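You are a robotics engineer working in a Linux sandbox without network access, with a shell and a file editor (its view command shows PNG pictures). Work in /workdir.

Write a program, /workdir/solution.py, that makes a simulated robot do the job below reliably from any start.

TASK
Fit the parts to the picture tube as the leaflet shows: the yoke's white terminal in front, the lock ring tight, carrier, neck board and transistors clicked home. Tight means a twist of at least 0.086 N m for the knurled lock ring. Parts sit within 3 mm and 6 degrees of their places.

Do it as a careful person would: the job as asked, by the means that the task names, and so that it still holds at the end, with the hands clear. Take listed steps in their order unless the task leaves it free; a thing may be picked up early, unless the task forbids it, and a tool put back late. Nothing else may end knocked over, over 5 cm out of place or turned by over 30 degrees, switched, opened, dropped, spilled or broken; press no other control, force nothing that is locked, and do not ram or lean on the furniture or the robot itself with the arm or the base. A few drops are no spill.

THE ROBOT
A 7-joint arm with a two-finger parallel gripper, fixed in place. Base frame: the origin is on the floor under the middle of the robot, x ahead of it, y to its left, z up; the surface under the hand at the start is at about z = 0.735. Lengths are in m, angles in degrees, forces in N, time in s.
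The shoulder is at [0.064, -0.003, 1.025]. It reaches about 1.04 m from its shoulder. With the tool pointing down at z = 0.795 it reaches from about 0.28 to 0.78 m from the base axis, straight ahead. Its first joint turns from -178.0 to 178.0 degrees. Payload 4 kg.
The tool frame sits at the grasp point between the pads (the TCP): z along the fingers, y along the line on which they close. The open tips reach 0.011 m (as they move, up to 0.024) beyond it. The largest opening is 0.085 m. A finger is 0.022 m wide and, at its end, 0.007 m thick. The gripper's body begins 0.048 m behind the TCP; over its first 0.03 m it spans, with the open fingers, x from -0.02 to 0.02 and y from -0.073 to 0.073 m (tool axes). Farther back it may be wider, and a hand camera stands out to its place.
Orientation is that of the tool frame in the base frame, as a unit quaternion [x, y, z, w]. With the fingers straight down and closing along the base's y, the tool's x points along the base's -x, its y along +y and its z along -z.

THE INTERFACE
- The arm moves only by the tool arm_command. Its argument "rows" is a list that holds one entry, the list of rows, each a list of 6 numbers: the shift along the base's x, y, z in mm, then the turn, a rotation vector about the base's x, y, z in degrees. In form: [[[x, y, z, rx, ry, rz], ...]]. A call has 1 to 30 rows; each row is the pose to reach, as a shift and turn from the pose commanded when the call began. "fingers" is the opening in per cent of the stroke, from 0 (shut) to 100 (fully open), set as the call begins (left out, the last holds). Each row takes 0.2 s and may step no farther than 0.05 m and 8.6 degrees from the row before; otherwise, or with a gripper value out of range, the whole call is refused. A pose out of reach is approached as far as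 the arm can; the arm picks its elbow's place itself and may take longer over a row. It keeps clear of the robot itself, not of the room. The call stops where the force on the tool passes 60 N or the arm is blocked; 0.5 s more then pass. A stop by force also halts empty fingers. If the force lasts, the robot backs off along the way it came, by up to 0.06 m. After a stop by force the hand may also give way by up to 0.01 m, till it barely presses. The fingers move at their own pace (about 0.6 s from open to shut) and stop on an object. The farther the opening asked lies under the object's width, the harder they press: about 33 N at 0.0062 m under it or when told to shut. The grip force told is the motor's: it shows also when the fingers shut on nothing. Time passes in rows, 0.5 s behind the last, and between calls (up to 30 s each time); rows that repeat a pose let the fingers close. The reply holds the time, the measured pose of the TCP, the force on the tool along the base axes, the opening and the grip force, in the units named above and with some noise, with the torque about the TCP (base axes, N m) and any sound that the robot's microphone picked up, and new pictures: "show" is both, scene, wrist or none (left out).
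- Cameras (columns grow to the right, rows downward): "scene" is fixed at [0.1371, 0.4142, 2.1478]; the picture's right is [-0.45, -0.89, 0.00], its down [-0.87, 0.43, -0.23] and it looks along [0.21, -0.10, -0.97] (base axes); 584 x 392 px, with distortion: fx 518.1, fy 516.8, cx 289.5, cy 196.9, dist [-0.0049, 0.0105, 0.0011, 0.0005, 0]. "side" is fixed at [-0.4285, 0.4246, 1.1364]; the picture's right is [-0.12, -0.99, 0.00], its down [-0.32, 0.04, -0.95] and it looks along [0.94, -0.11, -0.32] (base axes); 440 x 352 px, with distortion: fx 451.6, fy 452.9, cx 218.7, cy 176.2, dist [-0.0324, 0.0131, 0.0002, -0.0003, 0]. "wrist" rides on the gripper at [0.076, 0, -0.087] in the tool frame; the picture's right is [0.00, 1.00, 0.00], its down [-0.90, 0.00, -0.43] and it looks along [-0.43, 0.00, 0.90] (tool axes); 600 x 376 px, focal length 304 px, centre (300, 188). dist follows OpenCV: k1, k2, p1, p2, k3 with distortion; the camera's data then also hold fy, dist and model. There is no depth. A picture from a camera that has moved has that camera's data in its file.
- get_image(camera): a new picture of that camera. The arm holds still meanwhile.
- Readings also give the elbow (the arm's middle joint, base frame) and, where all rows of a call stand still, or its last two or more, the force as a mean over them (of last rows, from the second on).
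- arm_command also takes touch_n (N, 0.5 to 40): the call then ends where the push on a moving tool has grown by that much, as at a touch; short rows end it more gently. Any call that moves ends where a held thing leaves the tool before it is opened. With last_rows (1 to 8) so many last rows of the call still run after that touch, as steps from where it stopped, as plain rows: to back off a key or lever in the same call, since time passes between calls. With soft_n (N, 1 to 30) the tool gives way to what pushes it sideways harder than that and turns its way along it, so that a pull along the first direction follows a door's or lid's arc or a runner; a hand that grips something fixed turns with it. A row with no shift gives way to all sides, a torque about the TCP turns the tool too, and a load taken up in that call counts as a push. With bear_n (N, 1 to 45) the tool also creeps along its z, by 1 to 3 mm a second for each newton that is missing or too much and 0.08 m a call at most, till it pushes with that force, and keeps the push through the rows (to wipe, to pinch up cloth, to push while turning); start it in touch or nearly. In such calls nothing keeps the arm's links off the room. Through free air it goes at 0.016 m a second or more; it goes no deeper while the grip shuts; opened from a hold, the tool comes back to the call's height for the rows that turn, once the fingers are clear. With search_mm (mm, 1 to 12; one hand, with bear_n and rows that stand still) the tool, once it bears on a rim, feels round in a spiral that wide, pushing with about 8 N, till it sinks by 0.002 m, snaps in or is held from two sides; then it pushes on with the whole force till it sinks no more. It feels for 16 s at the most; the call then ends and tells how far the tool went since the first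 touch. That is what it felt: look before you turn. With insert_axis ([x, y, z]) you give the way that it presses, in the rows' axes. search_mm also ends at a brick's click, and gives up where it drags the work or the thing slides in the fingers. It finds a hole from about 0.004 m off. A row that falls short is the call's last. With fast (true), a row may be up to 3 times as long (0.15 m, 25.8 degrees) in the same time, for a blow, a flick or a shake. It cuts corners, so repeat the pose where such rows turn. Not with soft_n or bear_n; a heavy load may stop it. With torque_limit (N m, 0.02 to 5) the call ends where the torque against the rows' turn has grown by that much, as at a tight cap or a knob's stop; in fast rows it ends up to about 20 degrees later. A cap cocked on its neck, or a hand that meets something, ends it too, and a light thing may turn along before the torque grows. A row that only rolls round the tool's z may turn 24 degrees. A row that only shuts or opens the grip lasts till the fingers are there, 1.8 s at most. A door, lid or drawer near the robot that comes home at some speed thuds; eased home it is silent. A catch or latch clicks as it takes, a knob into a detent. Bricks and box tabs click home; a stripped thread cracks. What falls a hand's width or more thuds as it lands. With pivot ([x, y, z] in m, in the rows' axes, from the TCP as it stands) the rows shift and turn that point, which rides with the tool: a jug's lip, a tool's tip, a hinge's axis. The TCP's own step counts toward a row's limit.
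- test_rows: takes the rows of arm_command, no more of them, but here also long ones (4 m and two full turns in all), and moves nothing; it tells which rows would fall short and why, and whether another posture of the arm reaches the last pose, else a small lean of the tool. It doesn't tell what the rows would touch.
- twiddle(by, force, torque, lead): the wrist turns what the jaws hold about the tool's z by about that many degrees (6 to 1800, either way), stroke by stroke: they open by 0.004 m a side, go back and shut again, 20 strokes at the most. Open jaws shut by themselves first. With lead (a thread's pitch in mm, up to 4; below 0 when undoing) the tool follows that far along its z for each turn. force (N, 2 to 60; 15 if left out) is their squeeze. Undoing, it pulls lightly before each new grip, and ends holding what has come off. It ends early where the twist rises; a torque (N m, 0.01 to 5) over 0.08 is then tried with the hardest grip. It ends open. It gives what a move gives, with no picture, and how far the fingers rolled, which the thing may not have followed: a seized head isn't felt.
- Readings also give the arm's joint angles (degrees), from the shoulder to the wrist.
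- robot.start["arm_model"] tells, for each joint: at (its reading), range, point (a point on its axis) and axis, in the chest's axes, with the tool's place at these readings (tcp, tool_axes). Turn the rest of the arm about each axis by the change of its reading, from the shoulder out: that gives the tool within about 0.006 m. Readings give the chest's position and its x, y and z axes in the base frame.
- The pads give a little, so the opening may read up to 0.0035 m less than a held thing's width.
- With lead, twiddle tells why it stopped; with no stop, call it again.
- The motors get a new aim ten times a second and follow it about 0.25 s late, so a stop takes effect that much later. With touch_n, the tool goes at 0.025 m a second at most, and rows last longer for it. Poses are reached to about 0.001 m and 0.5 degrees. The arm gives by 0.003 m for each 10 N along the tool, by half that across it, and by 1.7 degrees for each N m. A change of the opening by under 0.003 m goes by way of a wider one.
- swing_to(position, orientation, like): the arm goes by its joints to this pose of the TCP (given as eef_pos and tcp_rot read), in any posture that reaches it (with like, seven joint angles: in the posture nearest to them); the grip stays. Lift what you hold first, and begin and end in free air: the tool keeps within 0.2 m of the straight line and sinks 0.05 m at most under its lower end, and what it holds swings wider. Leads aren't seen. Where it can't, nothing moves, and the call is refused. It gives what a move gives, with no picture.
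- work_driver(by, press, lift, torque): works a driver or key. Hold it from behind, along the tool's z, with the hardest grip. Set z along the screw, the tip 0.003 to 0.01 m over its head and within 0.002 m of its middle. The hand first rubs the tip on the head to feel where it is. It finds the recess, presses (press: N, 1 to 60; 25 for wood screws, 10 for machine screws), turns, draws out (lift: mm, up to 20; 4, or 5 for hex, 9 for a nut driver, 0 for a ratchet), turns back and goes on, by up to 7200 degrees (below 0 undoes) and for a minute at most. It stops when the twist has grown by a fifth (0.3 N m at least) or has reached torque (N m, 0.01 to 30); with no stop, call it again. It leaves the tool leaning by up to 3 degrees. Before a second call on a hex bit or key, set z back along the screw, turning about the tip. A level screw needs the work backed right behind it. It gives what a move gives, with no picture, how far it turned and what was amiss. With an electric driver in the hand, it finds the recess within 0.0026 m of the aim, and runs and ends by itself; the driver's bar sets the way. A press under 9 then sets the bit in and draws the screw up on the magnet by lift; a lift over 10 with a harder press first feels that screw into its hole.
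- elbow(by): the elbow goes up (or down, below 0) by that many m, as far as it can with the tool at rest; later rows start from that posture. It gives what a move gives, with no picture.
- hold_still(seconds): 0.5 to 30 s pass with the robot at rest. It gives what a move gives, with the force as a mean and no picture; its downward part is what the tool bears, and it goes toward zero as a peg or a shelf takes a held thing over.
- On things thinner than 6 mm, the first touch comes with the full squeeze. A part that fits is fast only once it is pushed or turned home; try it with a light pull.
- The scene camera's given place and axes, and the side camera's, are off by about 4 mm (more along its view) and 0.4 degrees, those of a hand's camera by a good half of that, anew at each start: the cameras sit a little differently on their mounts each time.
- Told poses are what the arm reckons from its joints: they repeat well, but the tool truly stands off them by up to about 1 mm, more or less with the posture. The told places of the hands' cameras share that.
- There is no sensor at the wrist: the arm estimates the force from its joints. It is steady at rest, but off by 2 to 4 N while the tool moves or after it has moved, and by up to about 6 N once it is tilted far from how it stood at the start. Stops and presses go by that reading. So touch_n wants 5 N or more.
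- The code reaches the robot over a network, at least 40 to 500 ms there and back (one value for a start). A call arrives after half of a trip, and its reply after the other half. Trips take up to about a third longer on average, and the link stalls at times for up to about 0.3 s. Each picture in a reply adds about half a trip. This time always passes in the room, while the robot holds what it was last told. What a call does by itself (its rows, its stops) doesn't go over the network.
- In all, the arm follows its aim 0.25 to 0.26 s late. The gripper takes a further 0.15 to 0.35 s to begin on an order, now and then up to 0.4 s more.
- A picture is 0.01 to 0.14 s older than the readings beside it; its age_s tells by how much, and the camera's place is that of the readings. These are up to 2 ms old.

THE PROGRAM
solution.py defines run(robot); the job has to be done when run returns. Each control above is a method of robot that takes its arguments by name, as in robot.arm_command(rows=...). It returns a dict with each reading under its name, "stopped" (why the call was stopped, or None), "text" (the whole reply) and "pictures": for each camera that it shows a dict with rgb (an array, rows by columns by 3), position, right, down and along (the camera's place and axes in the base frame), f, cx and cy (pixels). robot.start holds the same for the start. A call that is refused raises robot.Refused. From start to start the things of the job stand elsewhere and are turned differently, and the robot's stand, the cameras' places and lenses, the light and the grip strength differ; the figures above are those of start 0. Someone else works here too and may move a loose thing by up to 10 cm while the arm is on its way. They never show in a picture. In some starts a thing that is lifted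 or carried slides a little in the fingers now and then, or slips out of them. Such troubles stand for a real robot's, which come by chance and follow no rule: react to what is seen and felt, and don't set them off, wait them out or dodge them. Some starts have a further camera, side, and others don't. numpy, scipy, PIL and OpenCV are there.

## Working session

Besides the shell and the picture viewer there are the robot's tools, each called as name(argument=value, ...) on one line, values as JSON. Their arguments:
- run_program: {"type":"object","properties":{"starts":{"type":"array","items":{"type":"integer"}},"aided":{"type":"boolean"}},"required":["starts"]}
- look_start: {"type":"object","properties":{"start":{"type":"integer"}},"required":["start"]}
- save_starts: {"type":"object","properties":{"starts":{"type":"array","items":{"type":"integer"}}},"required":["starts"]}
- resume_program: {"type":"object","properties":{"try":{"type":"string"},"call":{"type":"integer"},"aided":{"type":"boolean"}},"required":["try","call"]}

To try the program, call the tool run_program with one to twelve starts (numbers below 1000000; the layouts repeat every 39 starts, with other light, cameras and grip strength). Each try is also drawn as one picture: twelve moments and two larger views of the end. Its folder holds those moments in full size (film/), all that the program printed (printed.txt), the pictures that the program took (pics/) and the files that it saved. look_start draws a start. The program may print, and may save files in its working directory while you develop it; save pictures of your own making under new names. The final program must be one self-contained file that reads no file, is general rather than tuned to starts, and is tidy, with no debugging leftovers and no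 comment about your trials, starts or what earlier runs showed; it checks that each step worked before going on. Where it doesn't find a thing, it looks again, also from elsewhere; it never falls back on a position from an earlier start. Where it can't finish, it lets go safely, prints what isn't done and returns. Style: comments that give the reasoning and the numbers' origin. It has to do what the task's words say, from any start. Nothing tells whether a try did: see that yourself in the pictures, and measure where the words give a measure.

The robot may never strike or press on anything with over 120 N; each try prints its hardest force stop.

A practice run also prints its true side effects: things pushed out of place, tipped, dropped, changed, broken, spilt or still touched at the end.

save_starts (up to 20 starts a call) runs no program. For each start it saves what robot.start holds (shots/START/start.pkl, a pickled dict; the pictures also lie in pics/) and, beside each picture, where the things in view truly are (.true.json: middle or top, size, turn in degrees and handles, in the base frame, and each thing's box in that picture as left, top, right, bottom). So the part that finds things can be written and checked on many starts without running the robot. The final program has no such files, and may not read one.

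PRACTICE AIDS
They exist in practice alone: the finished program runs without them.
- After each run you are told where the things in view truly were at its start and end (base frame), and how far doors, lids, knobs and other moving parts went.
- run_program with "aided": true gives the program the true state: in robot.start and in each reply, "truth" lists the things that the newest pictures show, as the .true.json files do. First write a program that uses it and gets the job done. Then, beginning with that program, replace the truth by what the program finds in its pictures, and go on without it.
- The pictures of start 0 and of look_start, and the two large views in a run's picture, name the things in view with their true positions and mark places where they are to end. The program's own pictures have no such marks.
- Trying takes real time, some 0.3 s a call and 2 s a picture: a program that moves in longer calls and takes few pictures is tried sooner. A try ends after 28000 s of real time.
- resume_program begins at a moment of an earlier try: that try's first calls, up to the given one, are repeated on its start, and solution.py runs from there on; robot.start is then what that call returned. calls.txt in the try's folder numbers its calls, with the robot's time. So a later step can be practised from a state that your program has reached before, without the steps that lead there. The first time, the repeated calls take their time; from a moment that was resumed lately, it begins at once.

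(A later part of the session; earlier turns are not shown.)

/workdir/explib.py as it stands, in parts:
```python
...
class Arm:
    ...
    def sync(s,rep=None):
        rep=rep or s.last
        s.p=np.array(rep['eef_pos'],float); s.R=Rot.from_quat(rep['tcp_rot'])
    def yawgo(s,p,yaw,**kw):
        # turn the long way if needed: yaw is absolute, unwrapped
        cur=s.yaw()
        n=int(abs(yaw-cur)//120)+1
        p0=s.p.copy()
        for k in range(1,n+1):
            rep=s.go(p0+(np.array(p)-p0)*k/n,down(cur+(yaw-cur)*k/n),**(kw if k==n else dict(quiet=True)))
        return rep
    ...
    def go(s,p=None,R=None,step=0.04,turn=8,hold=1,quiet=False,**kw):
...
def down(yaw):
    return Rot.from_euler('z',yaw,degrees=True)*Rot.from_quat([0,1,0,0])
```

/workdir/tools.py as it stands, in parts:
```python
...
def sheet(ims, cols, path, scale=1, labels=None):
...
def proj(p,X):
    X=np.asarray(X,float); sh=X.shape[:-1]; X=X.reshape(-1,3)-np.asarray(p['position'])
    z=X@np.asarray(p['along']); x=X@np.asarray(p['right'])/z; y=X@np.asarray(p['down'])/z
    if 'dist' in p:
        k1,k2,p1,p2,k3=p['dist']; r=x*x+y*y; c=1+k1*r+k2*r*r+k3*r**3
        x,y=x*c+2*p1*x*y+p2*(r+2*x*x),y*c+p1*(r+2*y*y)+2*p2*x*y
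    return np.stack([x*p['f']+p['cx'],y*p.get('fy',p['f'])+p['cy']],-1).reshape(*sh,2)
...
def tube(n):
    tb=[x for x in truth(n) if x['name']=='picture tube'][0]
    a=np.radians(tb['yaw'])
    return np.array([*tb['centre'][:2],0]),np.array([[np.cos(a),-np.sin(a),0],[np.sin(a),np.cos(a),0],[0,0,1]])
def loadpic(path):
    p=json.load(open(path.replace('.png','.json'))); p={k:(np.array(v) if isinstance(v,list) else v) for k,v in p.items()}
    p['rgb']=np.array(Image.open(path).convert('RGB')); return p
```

View /workdir/tmp/a.png

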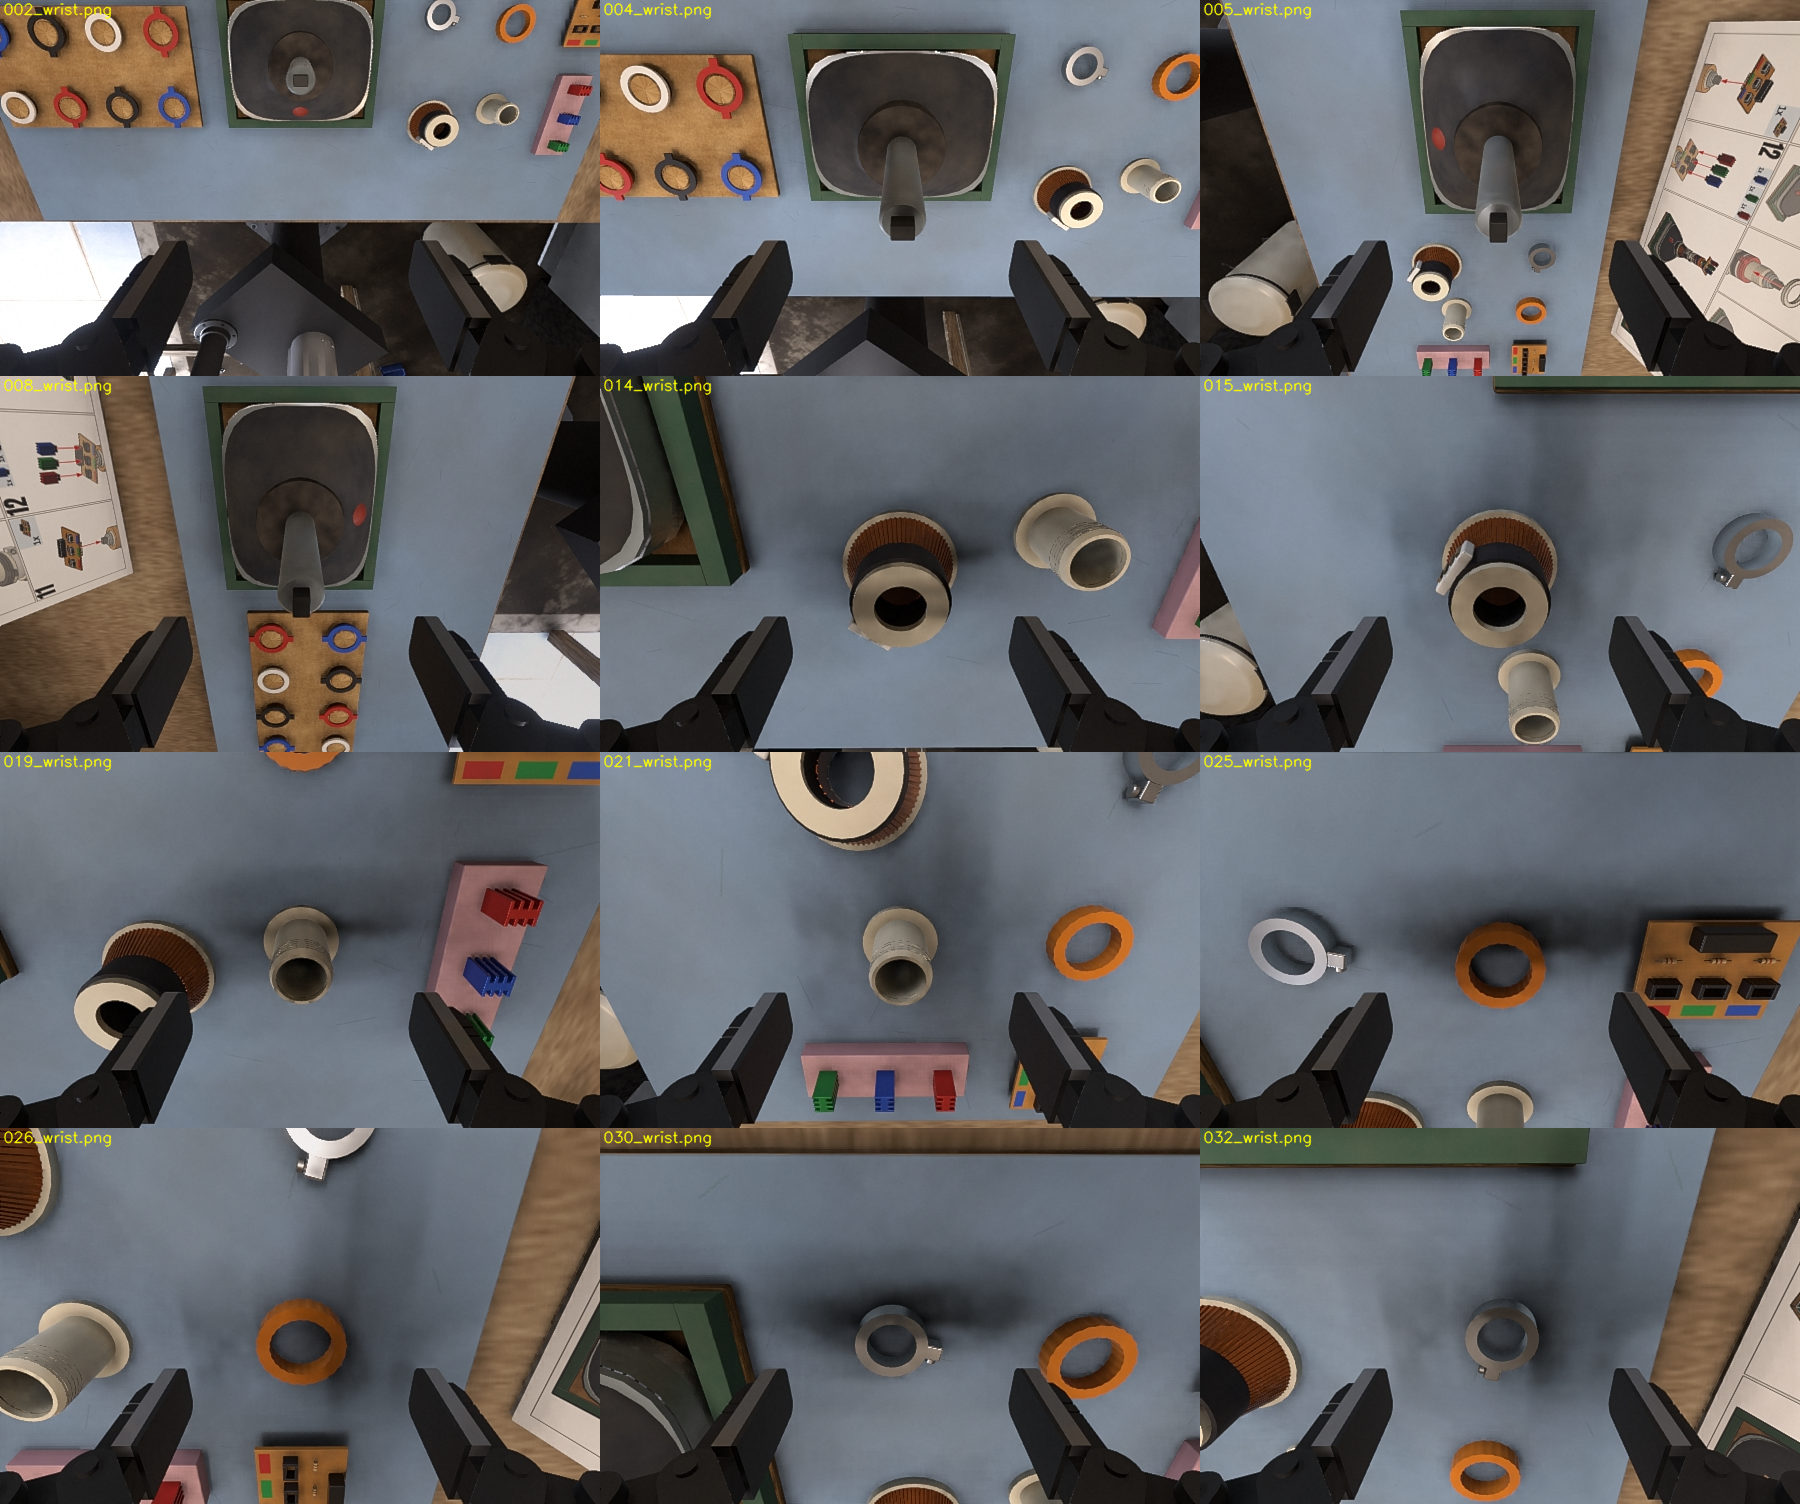

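View /workdir/tmp/b.png

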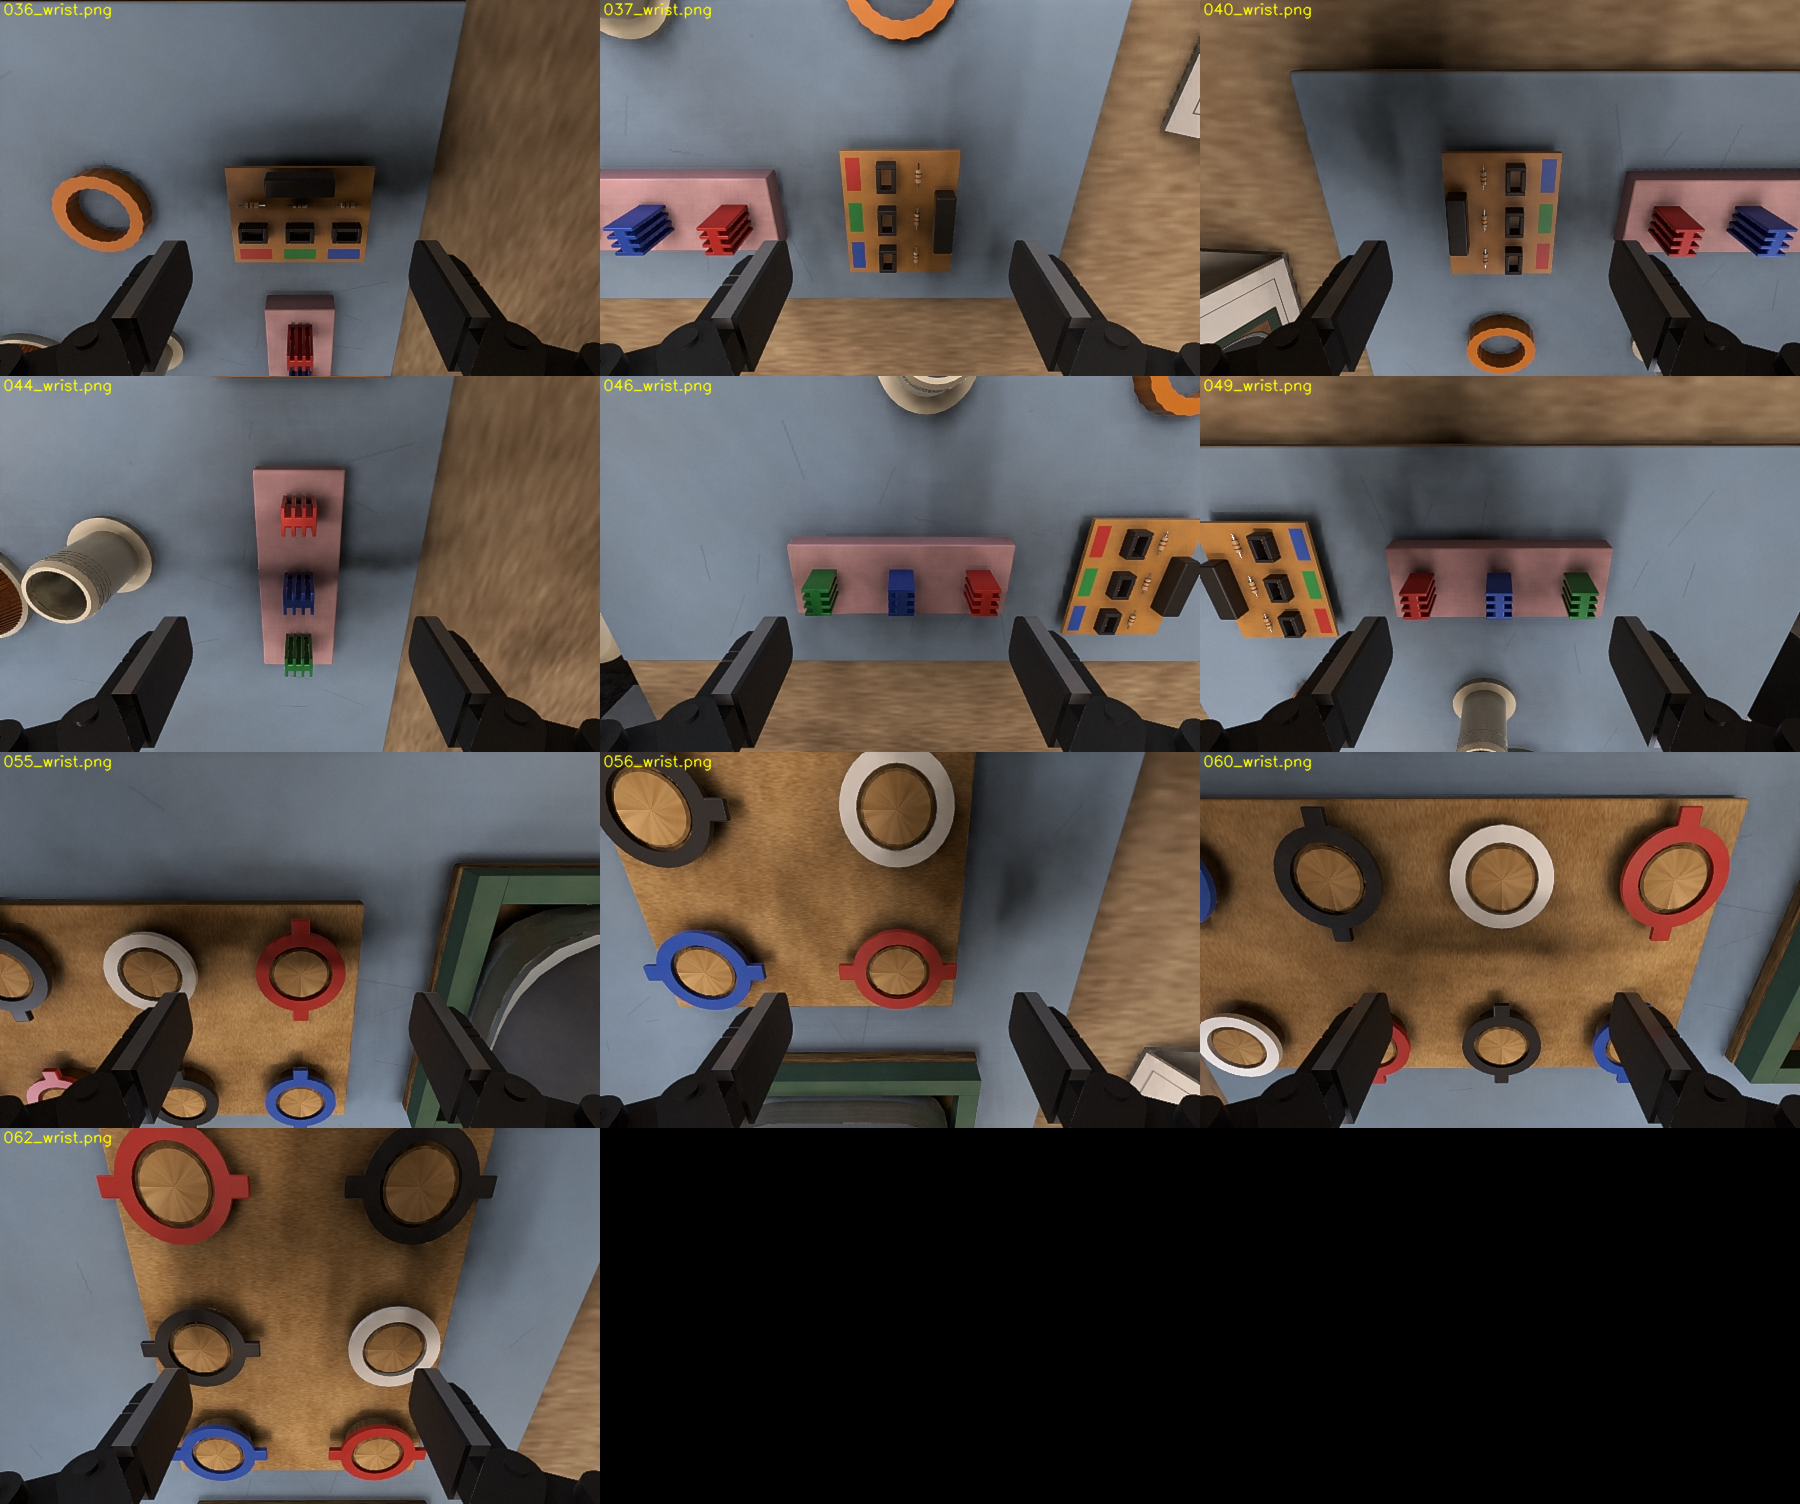

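```bash
cd /workdir; cat > fitlib.py <<'EOF'
import numpy as np, cv2
from scipy.spatial.transform import Rotation as Rot
from scipy.optimize import least_squares
from scipy.ndimage import map_coordinates
from tools import *
class V:
    def __init__(s,p):
        s.rgb=p['rgb']; s.f=p['f']; s.c=np.array([p['cx']-0.5,p['cy']-0.5])
        s.o0=np.array(p['position'],float); M=np.stack([p['right'],p['down'],p['along']],1).astype(float)
        u,_,vt=np.linalg.svd(M); s.R0=u@vt
        s.img=cv2.GaussianBlur(np.sqrt(s.rgb.astype(np.float32)+4)*16,(0,0),0.7)
        s.set(np.zeros(6))
    def set(s,c):
        s.o=s.o0+s.R0@c[:3]; s.R=s.R0@Rot.from_rotvec(c[3:]).as_matrix()
    def proj(s,X):
        q=(np.asarray(X)-s.o)@s.R
        return q[...,:2]/q[...,2:]*s.f+s.c
    def ray(s,uv):
        n=(np.asarray(uv,float)-s.c)/s.f
        return np.concatenate([n,np.ones(n.shape[:-1]+(1,))],-1)@s.R.T
    def onz(s,uv,z):
        d=s.ray(uv); return s.o+d*((z-s.o[2])/d[...,2:])
    def edges(s,X,T,reach):
        uv=s.proj(X); t=s.proj(X+T*1e-4)-uv; t/=np.linalg.norm(t,axis=1,keepdims=True)+1e-12
        n=np.stack([t[:,1],-t[:,0]],1)
        k=np.arange(-reach-1,reach+1.01,0.5)
        P=(uv[:,None]+k[None,:,None]*n[:,None]).astype(np.float32)
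        pr=sum(cv2.remap(s.img,P[...,0]+np.float32(a)*t[:,:1].astype(np.float32),P[...,1]+np.float32(a)*t[:,1:].astype(np.float32),cv2.INTER_CUBIC) for a in(-1,0,1))/3
        g=np.linalg.norm(pr[:,2:]-pr[:,:-2],axis=2); k=k[1:-1]
        j=np.clip(g.argmax(1),1,len(k)-2); i=np.arange(len(uv))
        a,b,c=g[i,j-1],g[i,j],g[i,j+1]
        off=k[j]+0.5*np.clip(0.5*(a-c)/np.minimum(a-2*b+c,-1e-6),-1,1)
        h,w=s.rgb.shape[:2]
        ok=(b>=a)&(b>=c)&(b>5)&(uv[:,0]>4)&(uv[:,0]<w-5)&(uv[:,1]>4)&(uv[:,1]<h-5)
        return uv+off[:,None]*n,n,ok,b
    def top(s,cen,R,z,half=0.04,res=0.0001):
        g=np.arange(-half,half,res); x,y=np.meshgrid(g,-g)
        X=np.stack([x,y,0*x],-1)@R.T+[cen[0],cen[1],z]
        uv=s.proj(X).astype(np.float32)
        return cv2.remap(s.rgb,uv[...,0],uv[...,1],cv2.INTER_CUBIC)
def circ(n=72):
    a=np.arange(n)*2*np.pi/n
    return np.stack([np.cos(a),np.sin(a),0*a],1),np.stack([-np.sin(a),np.cos(a),0*a],1)
def grid(im,half,res,step=0.005):
    im=im.copy(); n=im.shape[0]
    for v in np.arange(-half,half+1e-9,step):
        k=int(round((v+half)/res))
        cv2.line(im,(k,0),(k,8),(255,255,0),1); cv2.line(im,(0,k),(8,k),(255,255,0),1)
        for u in np.arange(-half,half+1e-9,step):
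            cv2.circle(im,(k,int(round((u+half)/res))),1,(0,255,255) if abs(u)>1e-6 and abs(v)>1e-6 else (255,0,255),-1)
    return im
EOF
cat > cal1.py <<'EOF'
from fitlib import *
fs=sorted(glob.glob('runs/004_start5/pics/*wrist.png'))
Vs={int(f[-13:-10]):V(loadpic(f)) for f in fs}
o,R=tube(5)
W=lambda x,y,z:o+R@[x,y,z]
# circles: name, centre, radius, views
C=[('red',W(-.170,.035,.7668),.020,[55,56,60,4]),('white',W(-.24,.035,.7668),.020,[56,60,62,4]),('blue',W(-.17,-.055,.7668),.020,[55,56,62,4]),
('yoke_o',W(.185,-.08,.792),.020,[14,15,4]),('yoke_i',W(.185,-.08,.792),.0115,[14,15,4,21]),
('car_i',W(.268,-.06,.788),.0115,[14,15,19,21,44,26]),('clamp_o',W(.176,.054,.756),.016,[25,30,32,15]),('clamp_i',W(.176,.054,.756),.012,[25,30,32,15]),
('lock_i',W(.268,.045,.756),.0145,[25,26,21,30,32,36])]
U,T=circ()
x=np.r_[np.zeros(6),np.concatenate([[*c[1],c[2]] for c in C])]
for reach in (8,6,4,3,2,2):
    for v in Vs.values(): v.set(x[:6])
    obs=[]
    for i,c in enumerate(C):
        q=x[6+4*i:10+4*i]
        for k in c[3]:
            e,n,ok,b=Vs[k].edges(q[:3]+U*q[3],T,reach)
            far=(U@(Vs[k].o-q[:3]))
            ok&=(far<0.01) if not c[0].endswith('_i') else (far>-0.01)|(c[0] in('yoke_i','car_i'))
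            obs.append((i,k,U[ok],e[ok],n[ok]))
    def res(x):
        for v in Vs.values(): v.set(x[:6])
        r=[((Vs[k].proj(x[6+4*i:9+4*i]+u*x[9+4*i])-e)*n).sum(1) for i,k,u,e,n in obs]
        return np.concatenate(r+[x[:3]/0.002*0.3,x[3:6]/0.004*0.3])
    s=least_squares(res,x,loss='cauchy',f_scale=max(0.4,reach/4),x_scale=0.001); x=s.x
    print(reach,np.median(abs(s.fun)),np.round(x[:3]*1000,2),np.round(np.degrees(x[3:6]),3))
for i,c in enumerate(C): print(c[0],np.round(R.T@(x[6+4*i:9+4*i]-o)*1000,2),round(x[9+4*i]*1000,2))
np.save('tmp/cal5.npy',x[:6])
EOF
python3 cal1.py
```

```text
8 0.6572242027198415 [-0.53  2.57 -5.62] [-0.341  0.042 -0.064]
6 0.48824722083446503 [-0.53  4.35 -9.35] [-0.318  0.032 -0.047]
4 0.35949820121906617 [-0.51  2.12 -4.41] [-0.295  0.035 -0.034]
3 0.2516284440881631 [-0.54  0.95 -1.75] [-0.274  0.049 -0.021]
2 0.2070774447414328 [-0.56  0.77 -1.05] [-0.24   0.065  0.009]
2 0.20953121368508887 [-0.62  1.21 -1.88] [-0.225  0.087  0.019]
red [-171.59   37.45  769.82] 17.67
white [-240.86   33.15  772.4 ] 21.06
blue [-172.11  -52.82  770.11] 18.47
yoke_o [184.2  -80.83 797.54] 21.0
yoke_i [184.34 -80.82 797.59] 11.55
car_i [267.22 -60.53 793.5 ] 11.44
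clamp_o [173.84  53.13 761.77] 14.32
clamp_i [173.87  54.46 761.52] 14.26
lock_i [266.9   44.45 761.46] 14.77
```

```bash
cd /workdir; python3 - <<'EOF'
s=open('cal1.py').read()
s=s.replace("W(-.170,.035,.7668),.020","W(-.1705,.034,.7668),.021").replace("W(-.24,.035,.7668),.020","W(-.2405,.0335,.7668),.021").replace("W(-.17,-.055,.7668),.020","W(-.171,-.056,.7668),.021")
s=s.replace("(8,6,4,3,2,2)","(4,3,3,2,2,2)").replace("x[3:6]/0.004*0.3])","x[3:6]/0.004*0.3,[(x[6+4*3+2]-0.792)*1e5]])").replace("W(.176,.054,.756)","W(.175,.053,.756)").replace("W(.185,-.08,.792),.020","W(.1845,-.0805,.792),.021")
open('cal1.py','w').write(s)
EOF
python3 cal1.py; cat > v1.py <<'EOF'
from fitlib import *
fs=sorted(glob.glob('runs/004_start5/pics/*wrist.png'))
Vs={int(f[-13:-10]):V(loadpic(f)) for f in fs}
for v in Vs.values(): v.set(np.load('tmp/cal5.npy'))
o,R=tube(5)
W=lambda x,y,z:o+R@[x,y,z]
L=[(2,0,0,.951,.02),(4,0,0,.951,.02),(5,0,0,.951,.02),(8,0,0,.951,.02),
(15,.1845,-.0808,.792,.04),(25,.174,.053,.756,.03),(62,-.3105,-.056,.767,.03),(25,.267,.0445,.756,.03),
(37,.365,.045,.757,.04),(36,.365,.045,.757,.04),(44,.365,-.032,.778,.02),(49,.365,-.069,.778,.02)]
ims=[grid(Vs[k].top(W(x,y,z),R,z,h,h/240),h,h/240) for k,x,y,z,h in L]
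sheet(ims,4,'tmp/a.png',labels=L)
EOF
python3 v1.py
```

```text
4 0.35009245371777775 [-0.48 -0.93  2.48] [-0.167  0.018 -0.015]
3 0.199912959459415 [-0.72 -0.95  2.99] [-0.165  0.126  0.04 ]
3 0.19486259614601353 [-0.72 -0.93  2.96] [-0.162  0.128  0.038]
2 0.17469368761654908 [-0.72 -0.98  3.03] [-0.17   0.123  0.04 ]
2 0.17480922522109482 [-0.71 -0.98  3.03] [-0.172  0.121  0.041]
2 0.17587519246683267 [-0.72 -0.97  3.  ] [-0.172  0.121  0.04 ]
red [-170.77   33.39  766.78] 21.01
white [-240.84   33.15  766.99] 21.07
blue [-170.63  -56.78  766.88] 20.97
yoke_o [184.3  -80.86 792.  ] 21.02
yoke_i [184.36 -80.85 792.18] 11.55
car_i [267.23 -60.55 788.07] 11.44
clamp_o [173.83  53.09 756.4 ] 14.31
clamp_i [173.55  52.61 754.44] 13.65
lock_i [266.9   44.45 756.05] 14.77
```

View /workdir/tmp/a.png

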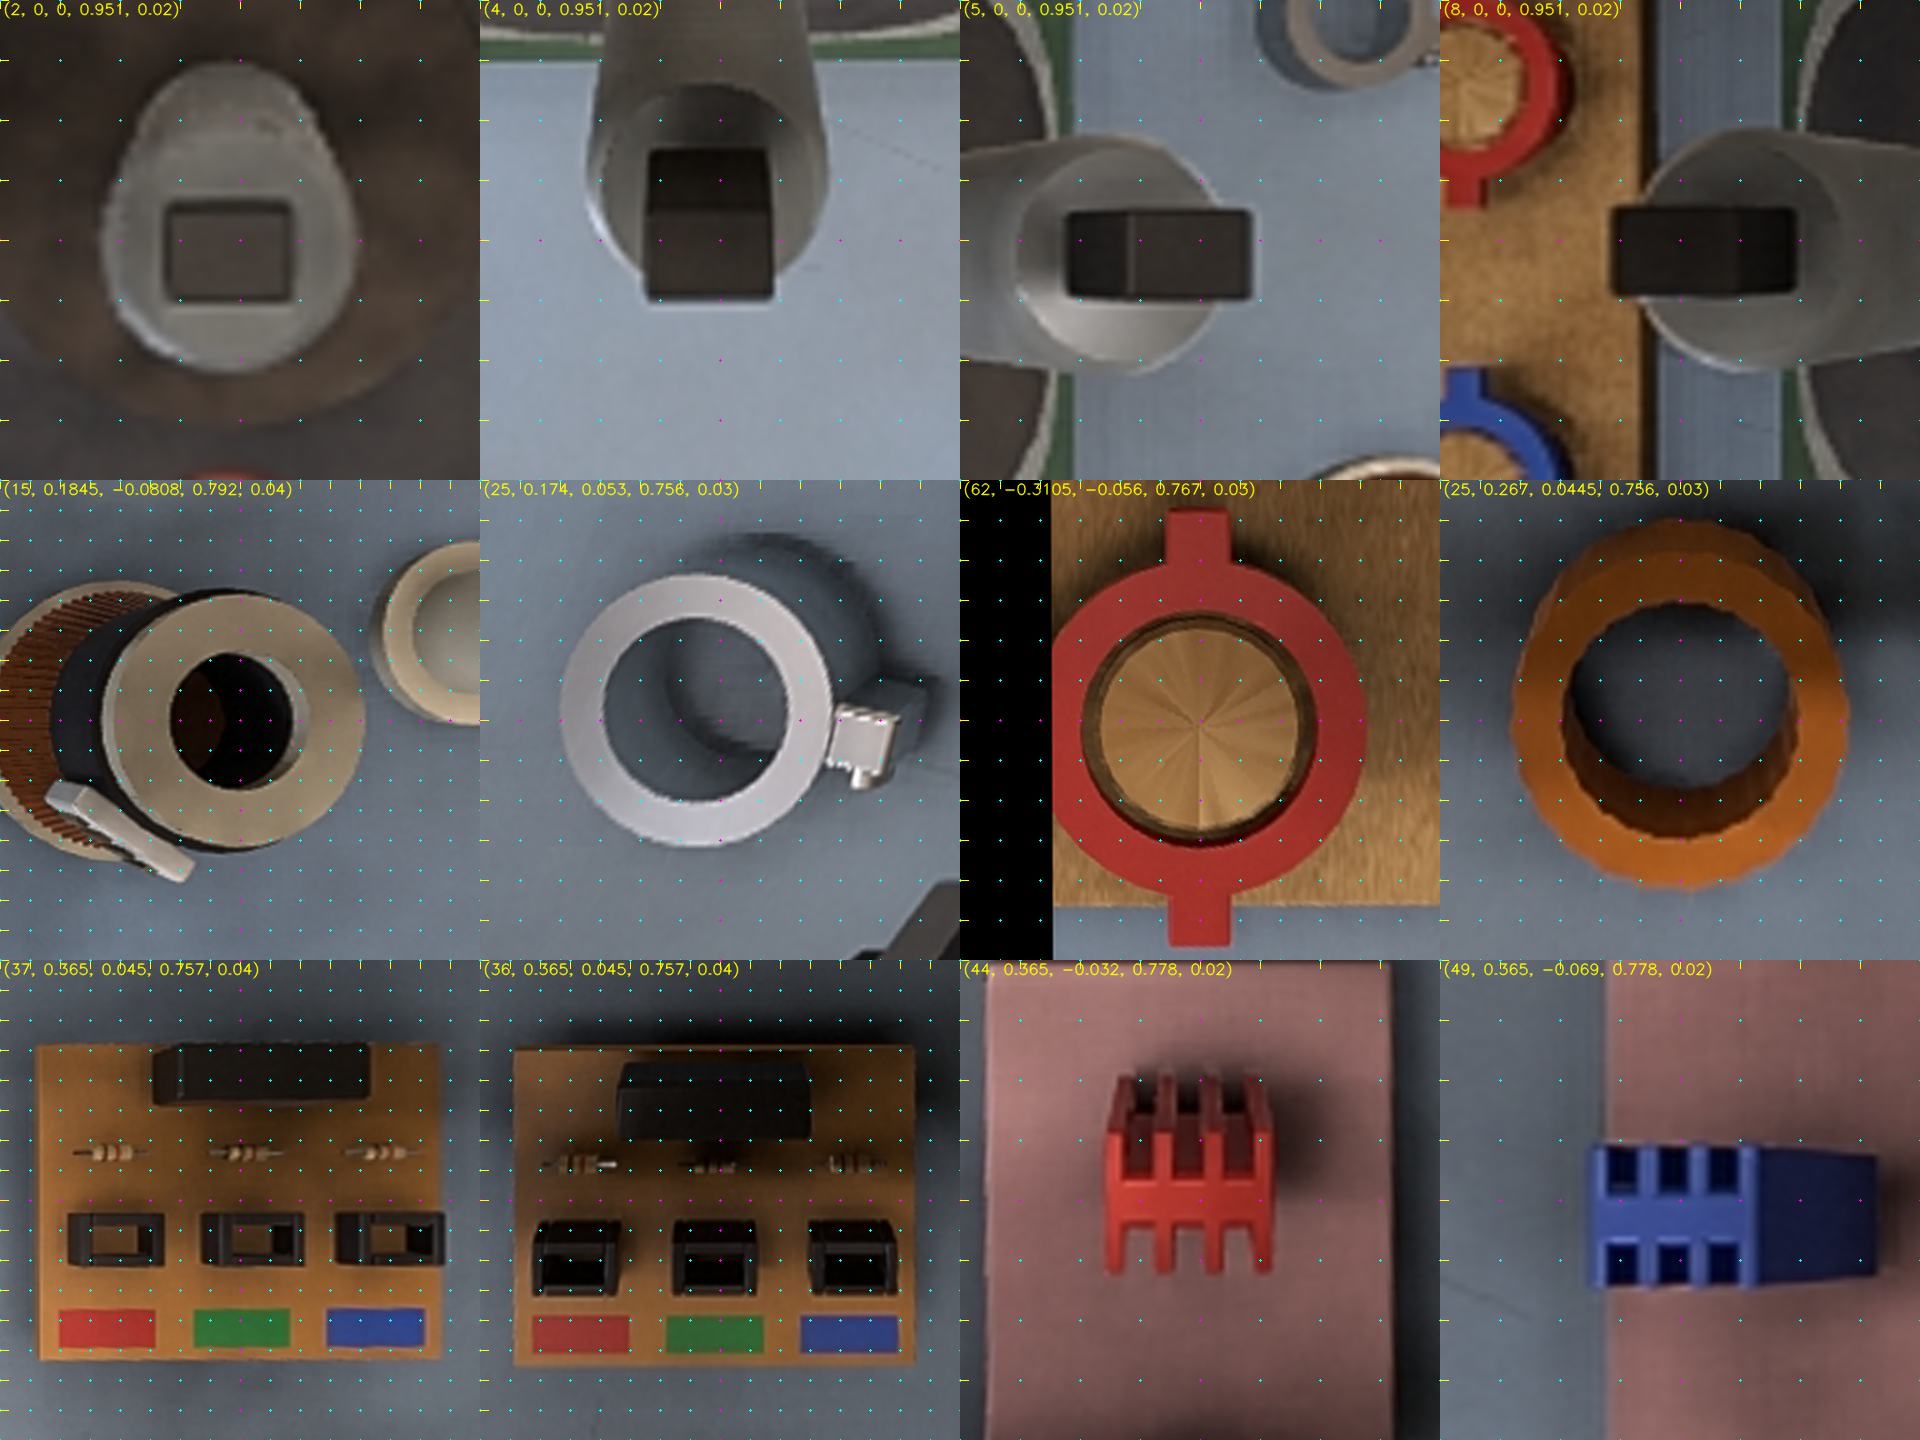

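```bash
cd /workdir; cat >> explib.py <<'EOF'
o=np.array([0.439,0.419,0]); Rt=Rot.from_euler('z',-45,degrees=True)
W=lambda x,y,z:o+Rt.apply([x/1000,y/1000,z/1000])
def T(p): return np.round(Rt.inv().apply(np.array(p)-o)*1000,2)
def say(tag,rep):
    extra=[l for l in rep['text'].split('\n') if l.split(':')[0] not in('t','eef_pos','tcp_rot','ft_force','ft_torque','width','finger_force','joint angles','elbow','chest position','chest axes') and 'joints allow' not in l]
    print(tag,T(rep['eef_pos']),'F',rep['ft_force'],'T',rep['ft_torque'],'w',rep['width'],rep['finger_force'],'stop:',rep['stopped'],extra)
def call(A,tag,rows,**kw):
    rep=A.r.arm_command(rows=[[list(map(float,r)) for r in rows]],**kw); A.last=rep
    if rep['stopped'] or 'bear_n' in kw: A.sync()
    else: A.p=A.p+np.array(rows[-1][:3])/1000; A.R=Rot.from_rotvec(np.radians(rows[-1][3:]))*A.R
    say(tag,rep); return rep
def touch(A,tag,d,n=6,step=2,**kw):
    k=int(np.ceil(d/step))
    return call(A,tag,[[0,0,-d*(i+1)/k,0,0,0] for i in range(k)],touch_n=n,**kw)
def grip(A,w,n=4,**kw): return call(A,f'grip {w}',[[0]*6]*n,fingers=w/0.85,**kw)
def lift(A,z,**kw): return A.go([*A.p[:2],z/1000],quiet=True,**kw)
EOF
cat > e3.py <<'EOF'
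def run(robot):
    A=Arm(robot)
    A.yawgo(W(150,-150,1050),-135,fingers=100)
    for w in (85,66,52,42,28,12,0):
        A.go(W(130,-170,785),down(-135),fingers=w/0.85,quiet=True,hold=3,show='wrist')
        touch(A,f'mat {w}',30,step=1)
        say('still',robot.hold_still(seconds=0.5))
    A.go(W(130,-170,850),down(-135),fingers=60/0.85,quiet=True)
    # yoke
    A.go(W(184.3,-80.85,850),down(-170),quiet=True)
    A.go(W(184.3,-80.85,792-9+21.5),down(-170),quiet=True,show='wrist')
    grip(A,0,show='wrist')
    lift(A,1030,show='wrist')
    A.go(W(-0.8,-1.1,1030),down(-135),show='both')
    A.go(W(-0.8,-1.1,1010),down(-135),show='wrist')
    for k in range(4):
        r=touch(A,'yoke',30,show='wrist')
        if r['stopped']: break
    say('still',robot.hold_still(seconds=0.5))
    robot.get_image(camera='side')
    grip(A,60,show='wrist')
    lift(A,1000,show='wrist')
    robot.get_image(camera='side')
    print([t for t in A.last.get('truth',[]) if 'yoke' in t['name']])
EOF
cat explib.py e3.py > solution.py
```

```text
(no output)
```

run_program(starts=[5], aided=true)

```text
start 5: the program ran to its end; ended at 89 s after 39 calls; force stops 0; side effects: none; picture: runs/005_start5/film.png
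truly, at the start (base frame, m): picture tube middle [0.439, 0.419, 0.848], turned -45.0 degrees; deflection yoke middle [0.514, 0.231, 0.769], turned -80.0 degrees; yoke clamp middle [0.602, 0.333, 0.751], turned -58.0 degrees; black magnet ring middle [0.244, 0.662, 0.765], turned -45.0 degrees; black magnet ring middle [0.23, 0.549, 0.765], turned -45.0 degrees; white spacer ring middle [0.131, 0.648, 0.765], turned -45.0 degrees; red magnet ring middle [0.344, 0.563, 0.765], turned -45.0 degrees; red magnet ring middle [0.181, 0.598, 0.765], turned -45.0 degrees; white spacer ring middle [0.294, 0.613, 0.765], turned -45.0 degrees; blue magnet ring middle [0.28, 0.5, 0.765], turned -45.0 degrees; blue magnet ring middle [0.195, 0.712, 0.765], turned -45.0 degrees; ring carrier middle [0.587, 0.187, 0.767], turned -45.0 degrees; knurled lock ring middle [0.661, 0.261, 0.751], turned -45.0 degrees; neck board middle [0.73, 0.193, 0.757], turned -45.0 degrees; red gun transistor middle [0.675, 0.138, 0.765], turned -45.0 degrees; green gun transistor middle [0.622, 0.084, 0.765], turned -45.0 degrees
truly, at the end (base frame, m): picture tube middle [0.439, 0.419, 0.848], turned -45.0 degrees; deflection yoke middle [0.439, 0.419, 0.861], turned -44.0 degrees; yoke clamp middle [0.602, 0.333, 0.751], turned -58.0 degrees; black magnet ring middle [0.244, 0.662, 0.765], turned -45.0 degrees; black magnet ring middle [0.23, 0.549, 0.765], turned -45.0 degrees; white spacer ring middle [0.131, 0.648, 0.765], turned -45.0 degrees; red magnet ring middle [0.344, 0.563, 0.765], turned -45.0 degrees; red magnet ring middle [0.181, 0.598, 0.765], turned -45.0 degrees; white spacer ring middle [0.294, 0.613, 0.765], turned -45.0 degrees; blue magnet ring middle [0.28, 0.5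, 0.765], turned -45.0 degrees; blue magnet ring middle [0.195, 0.712, 0.765], turned -45.0 degrees; ring carrier middle [0.587, 0.187, 0.767], turned -45.0 degrees; knurled lock ring middle [0.661, 0.261, 0.751], turned -45.0 degrees; neck board middle [0.73, 0.193, 0.757], turned -45.0 degrees; red gun transistor middle [0.675, 0.138, 0.765], turned -45.0 degrees; green gun transistor middle [0.622, 0.084, 0.765], turned -45.0 degrees
ol changed by as much as was asked; the commanded pose now lies on the row's line, as far along as the tool got"]
still [ 129.9  -170.34  770.4 ] F [-1.6, 1.4, 0.2] T [-0.43, -0.2, -0.07] w 0.012 0.1 stop: None ['mean force: [-1.47, 1.29, 0.31]']
mat 0 [ 130.74 -169.63  770.1 ] F [-0.3, -0.2, 1.7] T [-0.05, -0.01, 0.04] w 0.0 29.3 stop: stopped in row 18: the force on the tool changed by as much as was asked; the commanded pose now lies on the row's line, as far along as the tool got ["stopped in row 18: the force on the tool changed by as much as was asked; the commanded pose now lies on the row's line, as far along as the tool got"]
still [ 130.89 -169.63  770.2 ] F [0.0, -0.1, 1.6] T [-0.09, 0.03, 0.03] w 0.0 30.4 stop: None ['mean force: [-0.02, -0.11, 1.62]']
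grip 0 [183.28 -81.03 804.5 ] F [0.3, 0.4, 0.1] T [-0.16, -0.01, -0.13] w 0.046 38.3 stop: None ['mean force: [0.29, 0.79, 0.68]']
go [0.4377 0.4188 1.03  ] err mm [-0.5  0.5  0. ] deg [ 0.2 -0.2 -0.4] F [0.3, -0.4, -4.0] w 0.046 j [58.7, 36.9, 22.9, 58.8, -13.6, 86.4, 5.4]
go [0.4377 0.4188 1.01  ] err mm [-0.3  0.5 -0.3] deg [ 0.2 -0.2 -0.4] F [-0.8, 0.8, -2.7] w 0.046 j [59.8, 37.5, 24.5, 61.9, -14.7, 83.2, 6.4]
yoke [-5.700e-01 -1.700e+00  9.799e+02] F [1.6, -3.0, -1.7] T [-0.07, -0.01, -0.14] w 0.046 38.7 stop: None []
yoke [-4.900e-01 -1.910e+00  9.488e+02] F [-0.2, -3.9, -0.1] T [-0.09, -0.13, 0.22] w 0.046 38.8 stop: None []
yoke [-4.200e-01 -1.980e+00  9.197e+02] F [-0.5, -4.1, -1.9] T [-0.08, -0.12, -0.06] w 0.046 38.9 stop: None []
yoke [-6.400e-01 -2.050e+00  9.029e+02] F [-0.3, -0.5, -0.4] T [-0.29, -0.13, -0.09] w 0.046 38.0 stop: stopped in row 11: the force on the tool changed by as much as was asked; the commanded pose now lies on the row's line, as far along as the tool got ["stopped in row 11: the force on the tool changed by as much as was asked; the commanded pose now lies on the row's line, as far along as the tool got"]
still [-6.40e-01 -1.91e+00  9.03e+02] F [-1.1, -1.9, -0.5] T [-0.34, -0.26, -0.11] w 0.046 37.9 stop: None ['mean force: [-0.94, -1.6, -0.5]']
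grip 60 [ -1.48  -0.92 902.8 ] F [0.4, 0.9, -0.1] T [-0.2, 0.03, 0.0] w 0.0605 0.0 stop: None ['mean force: [-0.29, -0.4, 0.43]']
[{'name': 'deflection yoke', 'centre': [0.439, 0.419, 0.861], 'size': [0.064, 0.061, 0.046], 'yaw': -44.0, 'tilt': 0, 'foot_top_z': [0.838, 0.884]}, {'name': 'yoke clamp', 'centre': [0.602, 0.333, 0.751], 'size': [0.042, 0.032, 0.01], 'yaw': -58.0, 'tilt': 0, 'foot_top_z': [0.746, 0.756]}]
```

```bash
cd /workdir; grep -E "^(still|mat)" runs/005_start5/printed.txt | cut -c1-130; python3 -c "
from tools import *
fs=sorted(glob.glob('runs/005_start5/pics/*wrist.png'))[1:]
print(len(fs))
fs=[fs[i] for i in (3,6,7,8,9,10,11,12,13,15,16,17)]
ims=[np.array(Image.open(f).convert('RGB')) for f in fs]
sheet(ims,3,'tmp/a.png',labels=[f[-13:] for f in fs])
"
```

```text
mat 85 [ 129.9  -169.92  756.9 ] F [0.7, 0.3, 3.7] T [-0.13, 0.26, -0.04] w 0.0856 0.6 stop: None []
still [ 129.9  -169.92  756.9 ] F [1.0, 0.3, 3.7] T [-0.13, 0.29, -0.07] w 0.0856 1.0 stop: None ['mean force: [0.93, 0.33, 3.7]']
mat 66 [ 129.97 -169.85  763.7 ] F [-2.3, 0.9, 1.5] T [-0.32, -0.32, -0.14] w 0.066 0.2 stop: stopped in row 25: the force on the 
still [ 130.04 -169.63  763.7 ] F [-2.4, 0.8, 0.4] T [-0.31, -0.29, -0.13] w 0.066 0.2 stop: None ['mean force: [-2.5, 0.96, 0.88]
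mat 52 [ 129.61 -169.78  766.6 ] F [0.8, -1.5, 2.0] T [0.08, 0.18, 0.01] w 0.052 0.3 stop: stopped in row 21: the force on the too
still [ 129.61 -169.63  766.6 ] F [0.4, -1.5, 1.2] T [0.09, 0.14, -0.03] w 0.052 0.0 stop: None ['mean force: [0.39, -1.64, 1.38]'
mat 42 [ 130.67 -170.13  768.6 ] F [-0.7, -0.2, 1.5] T [-0.05, 0.04, -0.06] w 0.0421 0.1 stop: stopped in row 20: the force on the
still [ 130.67 -170.13  768.7 ] F [-0.7, 0.0, 1.2] T [-0.06, 0.03, -0.05] w 0.0421 0.0 stop: None ['mean force: [-0.7, 0.02, 1.23]
mat 28 [ 129.4  -169.99  769.9 ] F [0.8, 0.7, 1.5] T [-0.18, 0.25, -0.08] w 0.0281 0.1 stop: stopped in row 17: the force on the t
still [ 129.4  -169.99  769.9 ] F [0.7, 0.7, 1.4] T [-0.18, 0.23, -0.07] w 0.0281 0.1 stop: None ['mean force: [0.76, 0.71, 1.47]'
mat 12 [ 129.9  -170.34  770.3 ] F [-1.5, 1.3, 0.5] T [-0.37, -0.22, -0.06] w 0.012 0.1 stop: stopped in row 18: the force on the 
still [ 129.9  -170.34  770.4 ] F [-1.6, 1.4, 0.2] T [-0.43, -0.2, -0.07] w 0.012 0.1 stop: None ['mean force: [-1.47, 1.29, 0.31]
mat 0 [ 130.74 -169.63  770.1 ] F [-0.3, -0.2, 1.7] T [-0.05, -0.01, 0.04] w 0.0 29.3 stop: stopped in row 18: the force on the to
still [ 130.89 -169.63  770.2 ] F [0.0, -0.1, 1.6] T [-0.09, 0.03, 0.03] w 0.0 30.4 stop: None ['mean force: [-0.02, -0.11, 1.62]'
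still [-6.40e-01 -1.91e+00  9.03e+02] F [-1.1, -1.9, -0.5] T [-0.34, -0.26, -0.11] w 0.046 37.9 stop: None ['mean force: [-0.94, -
18
```

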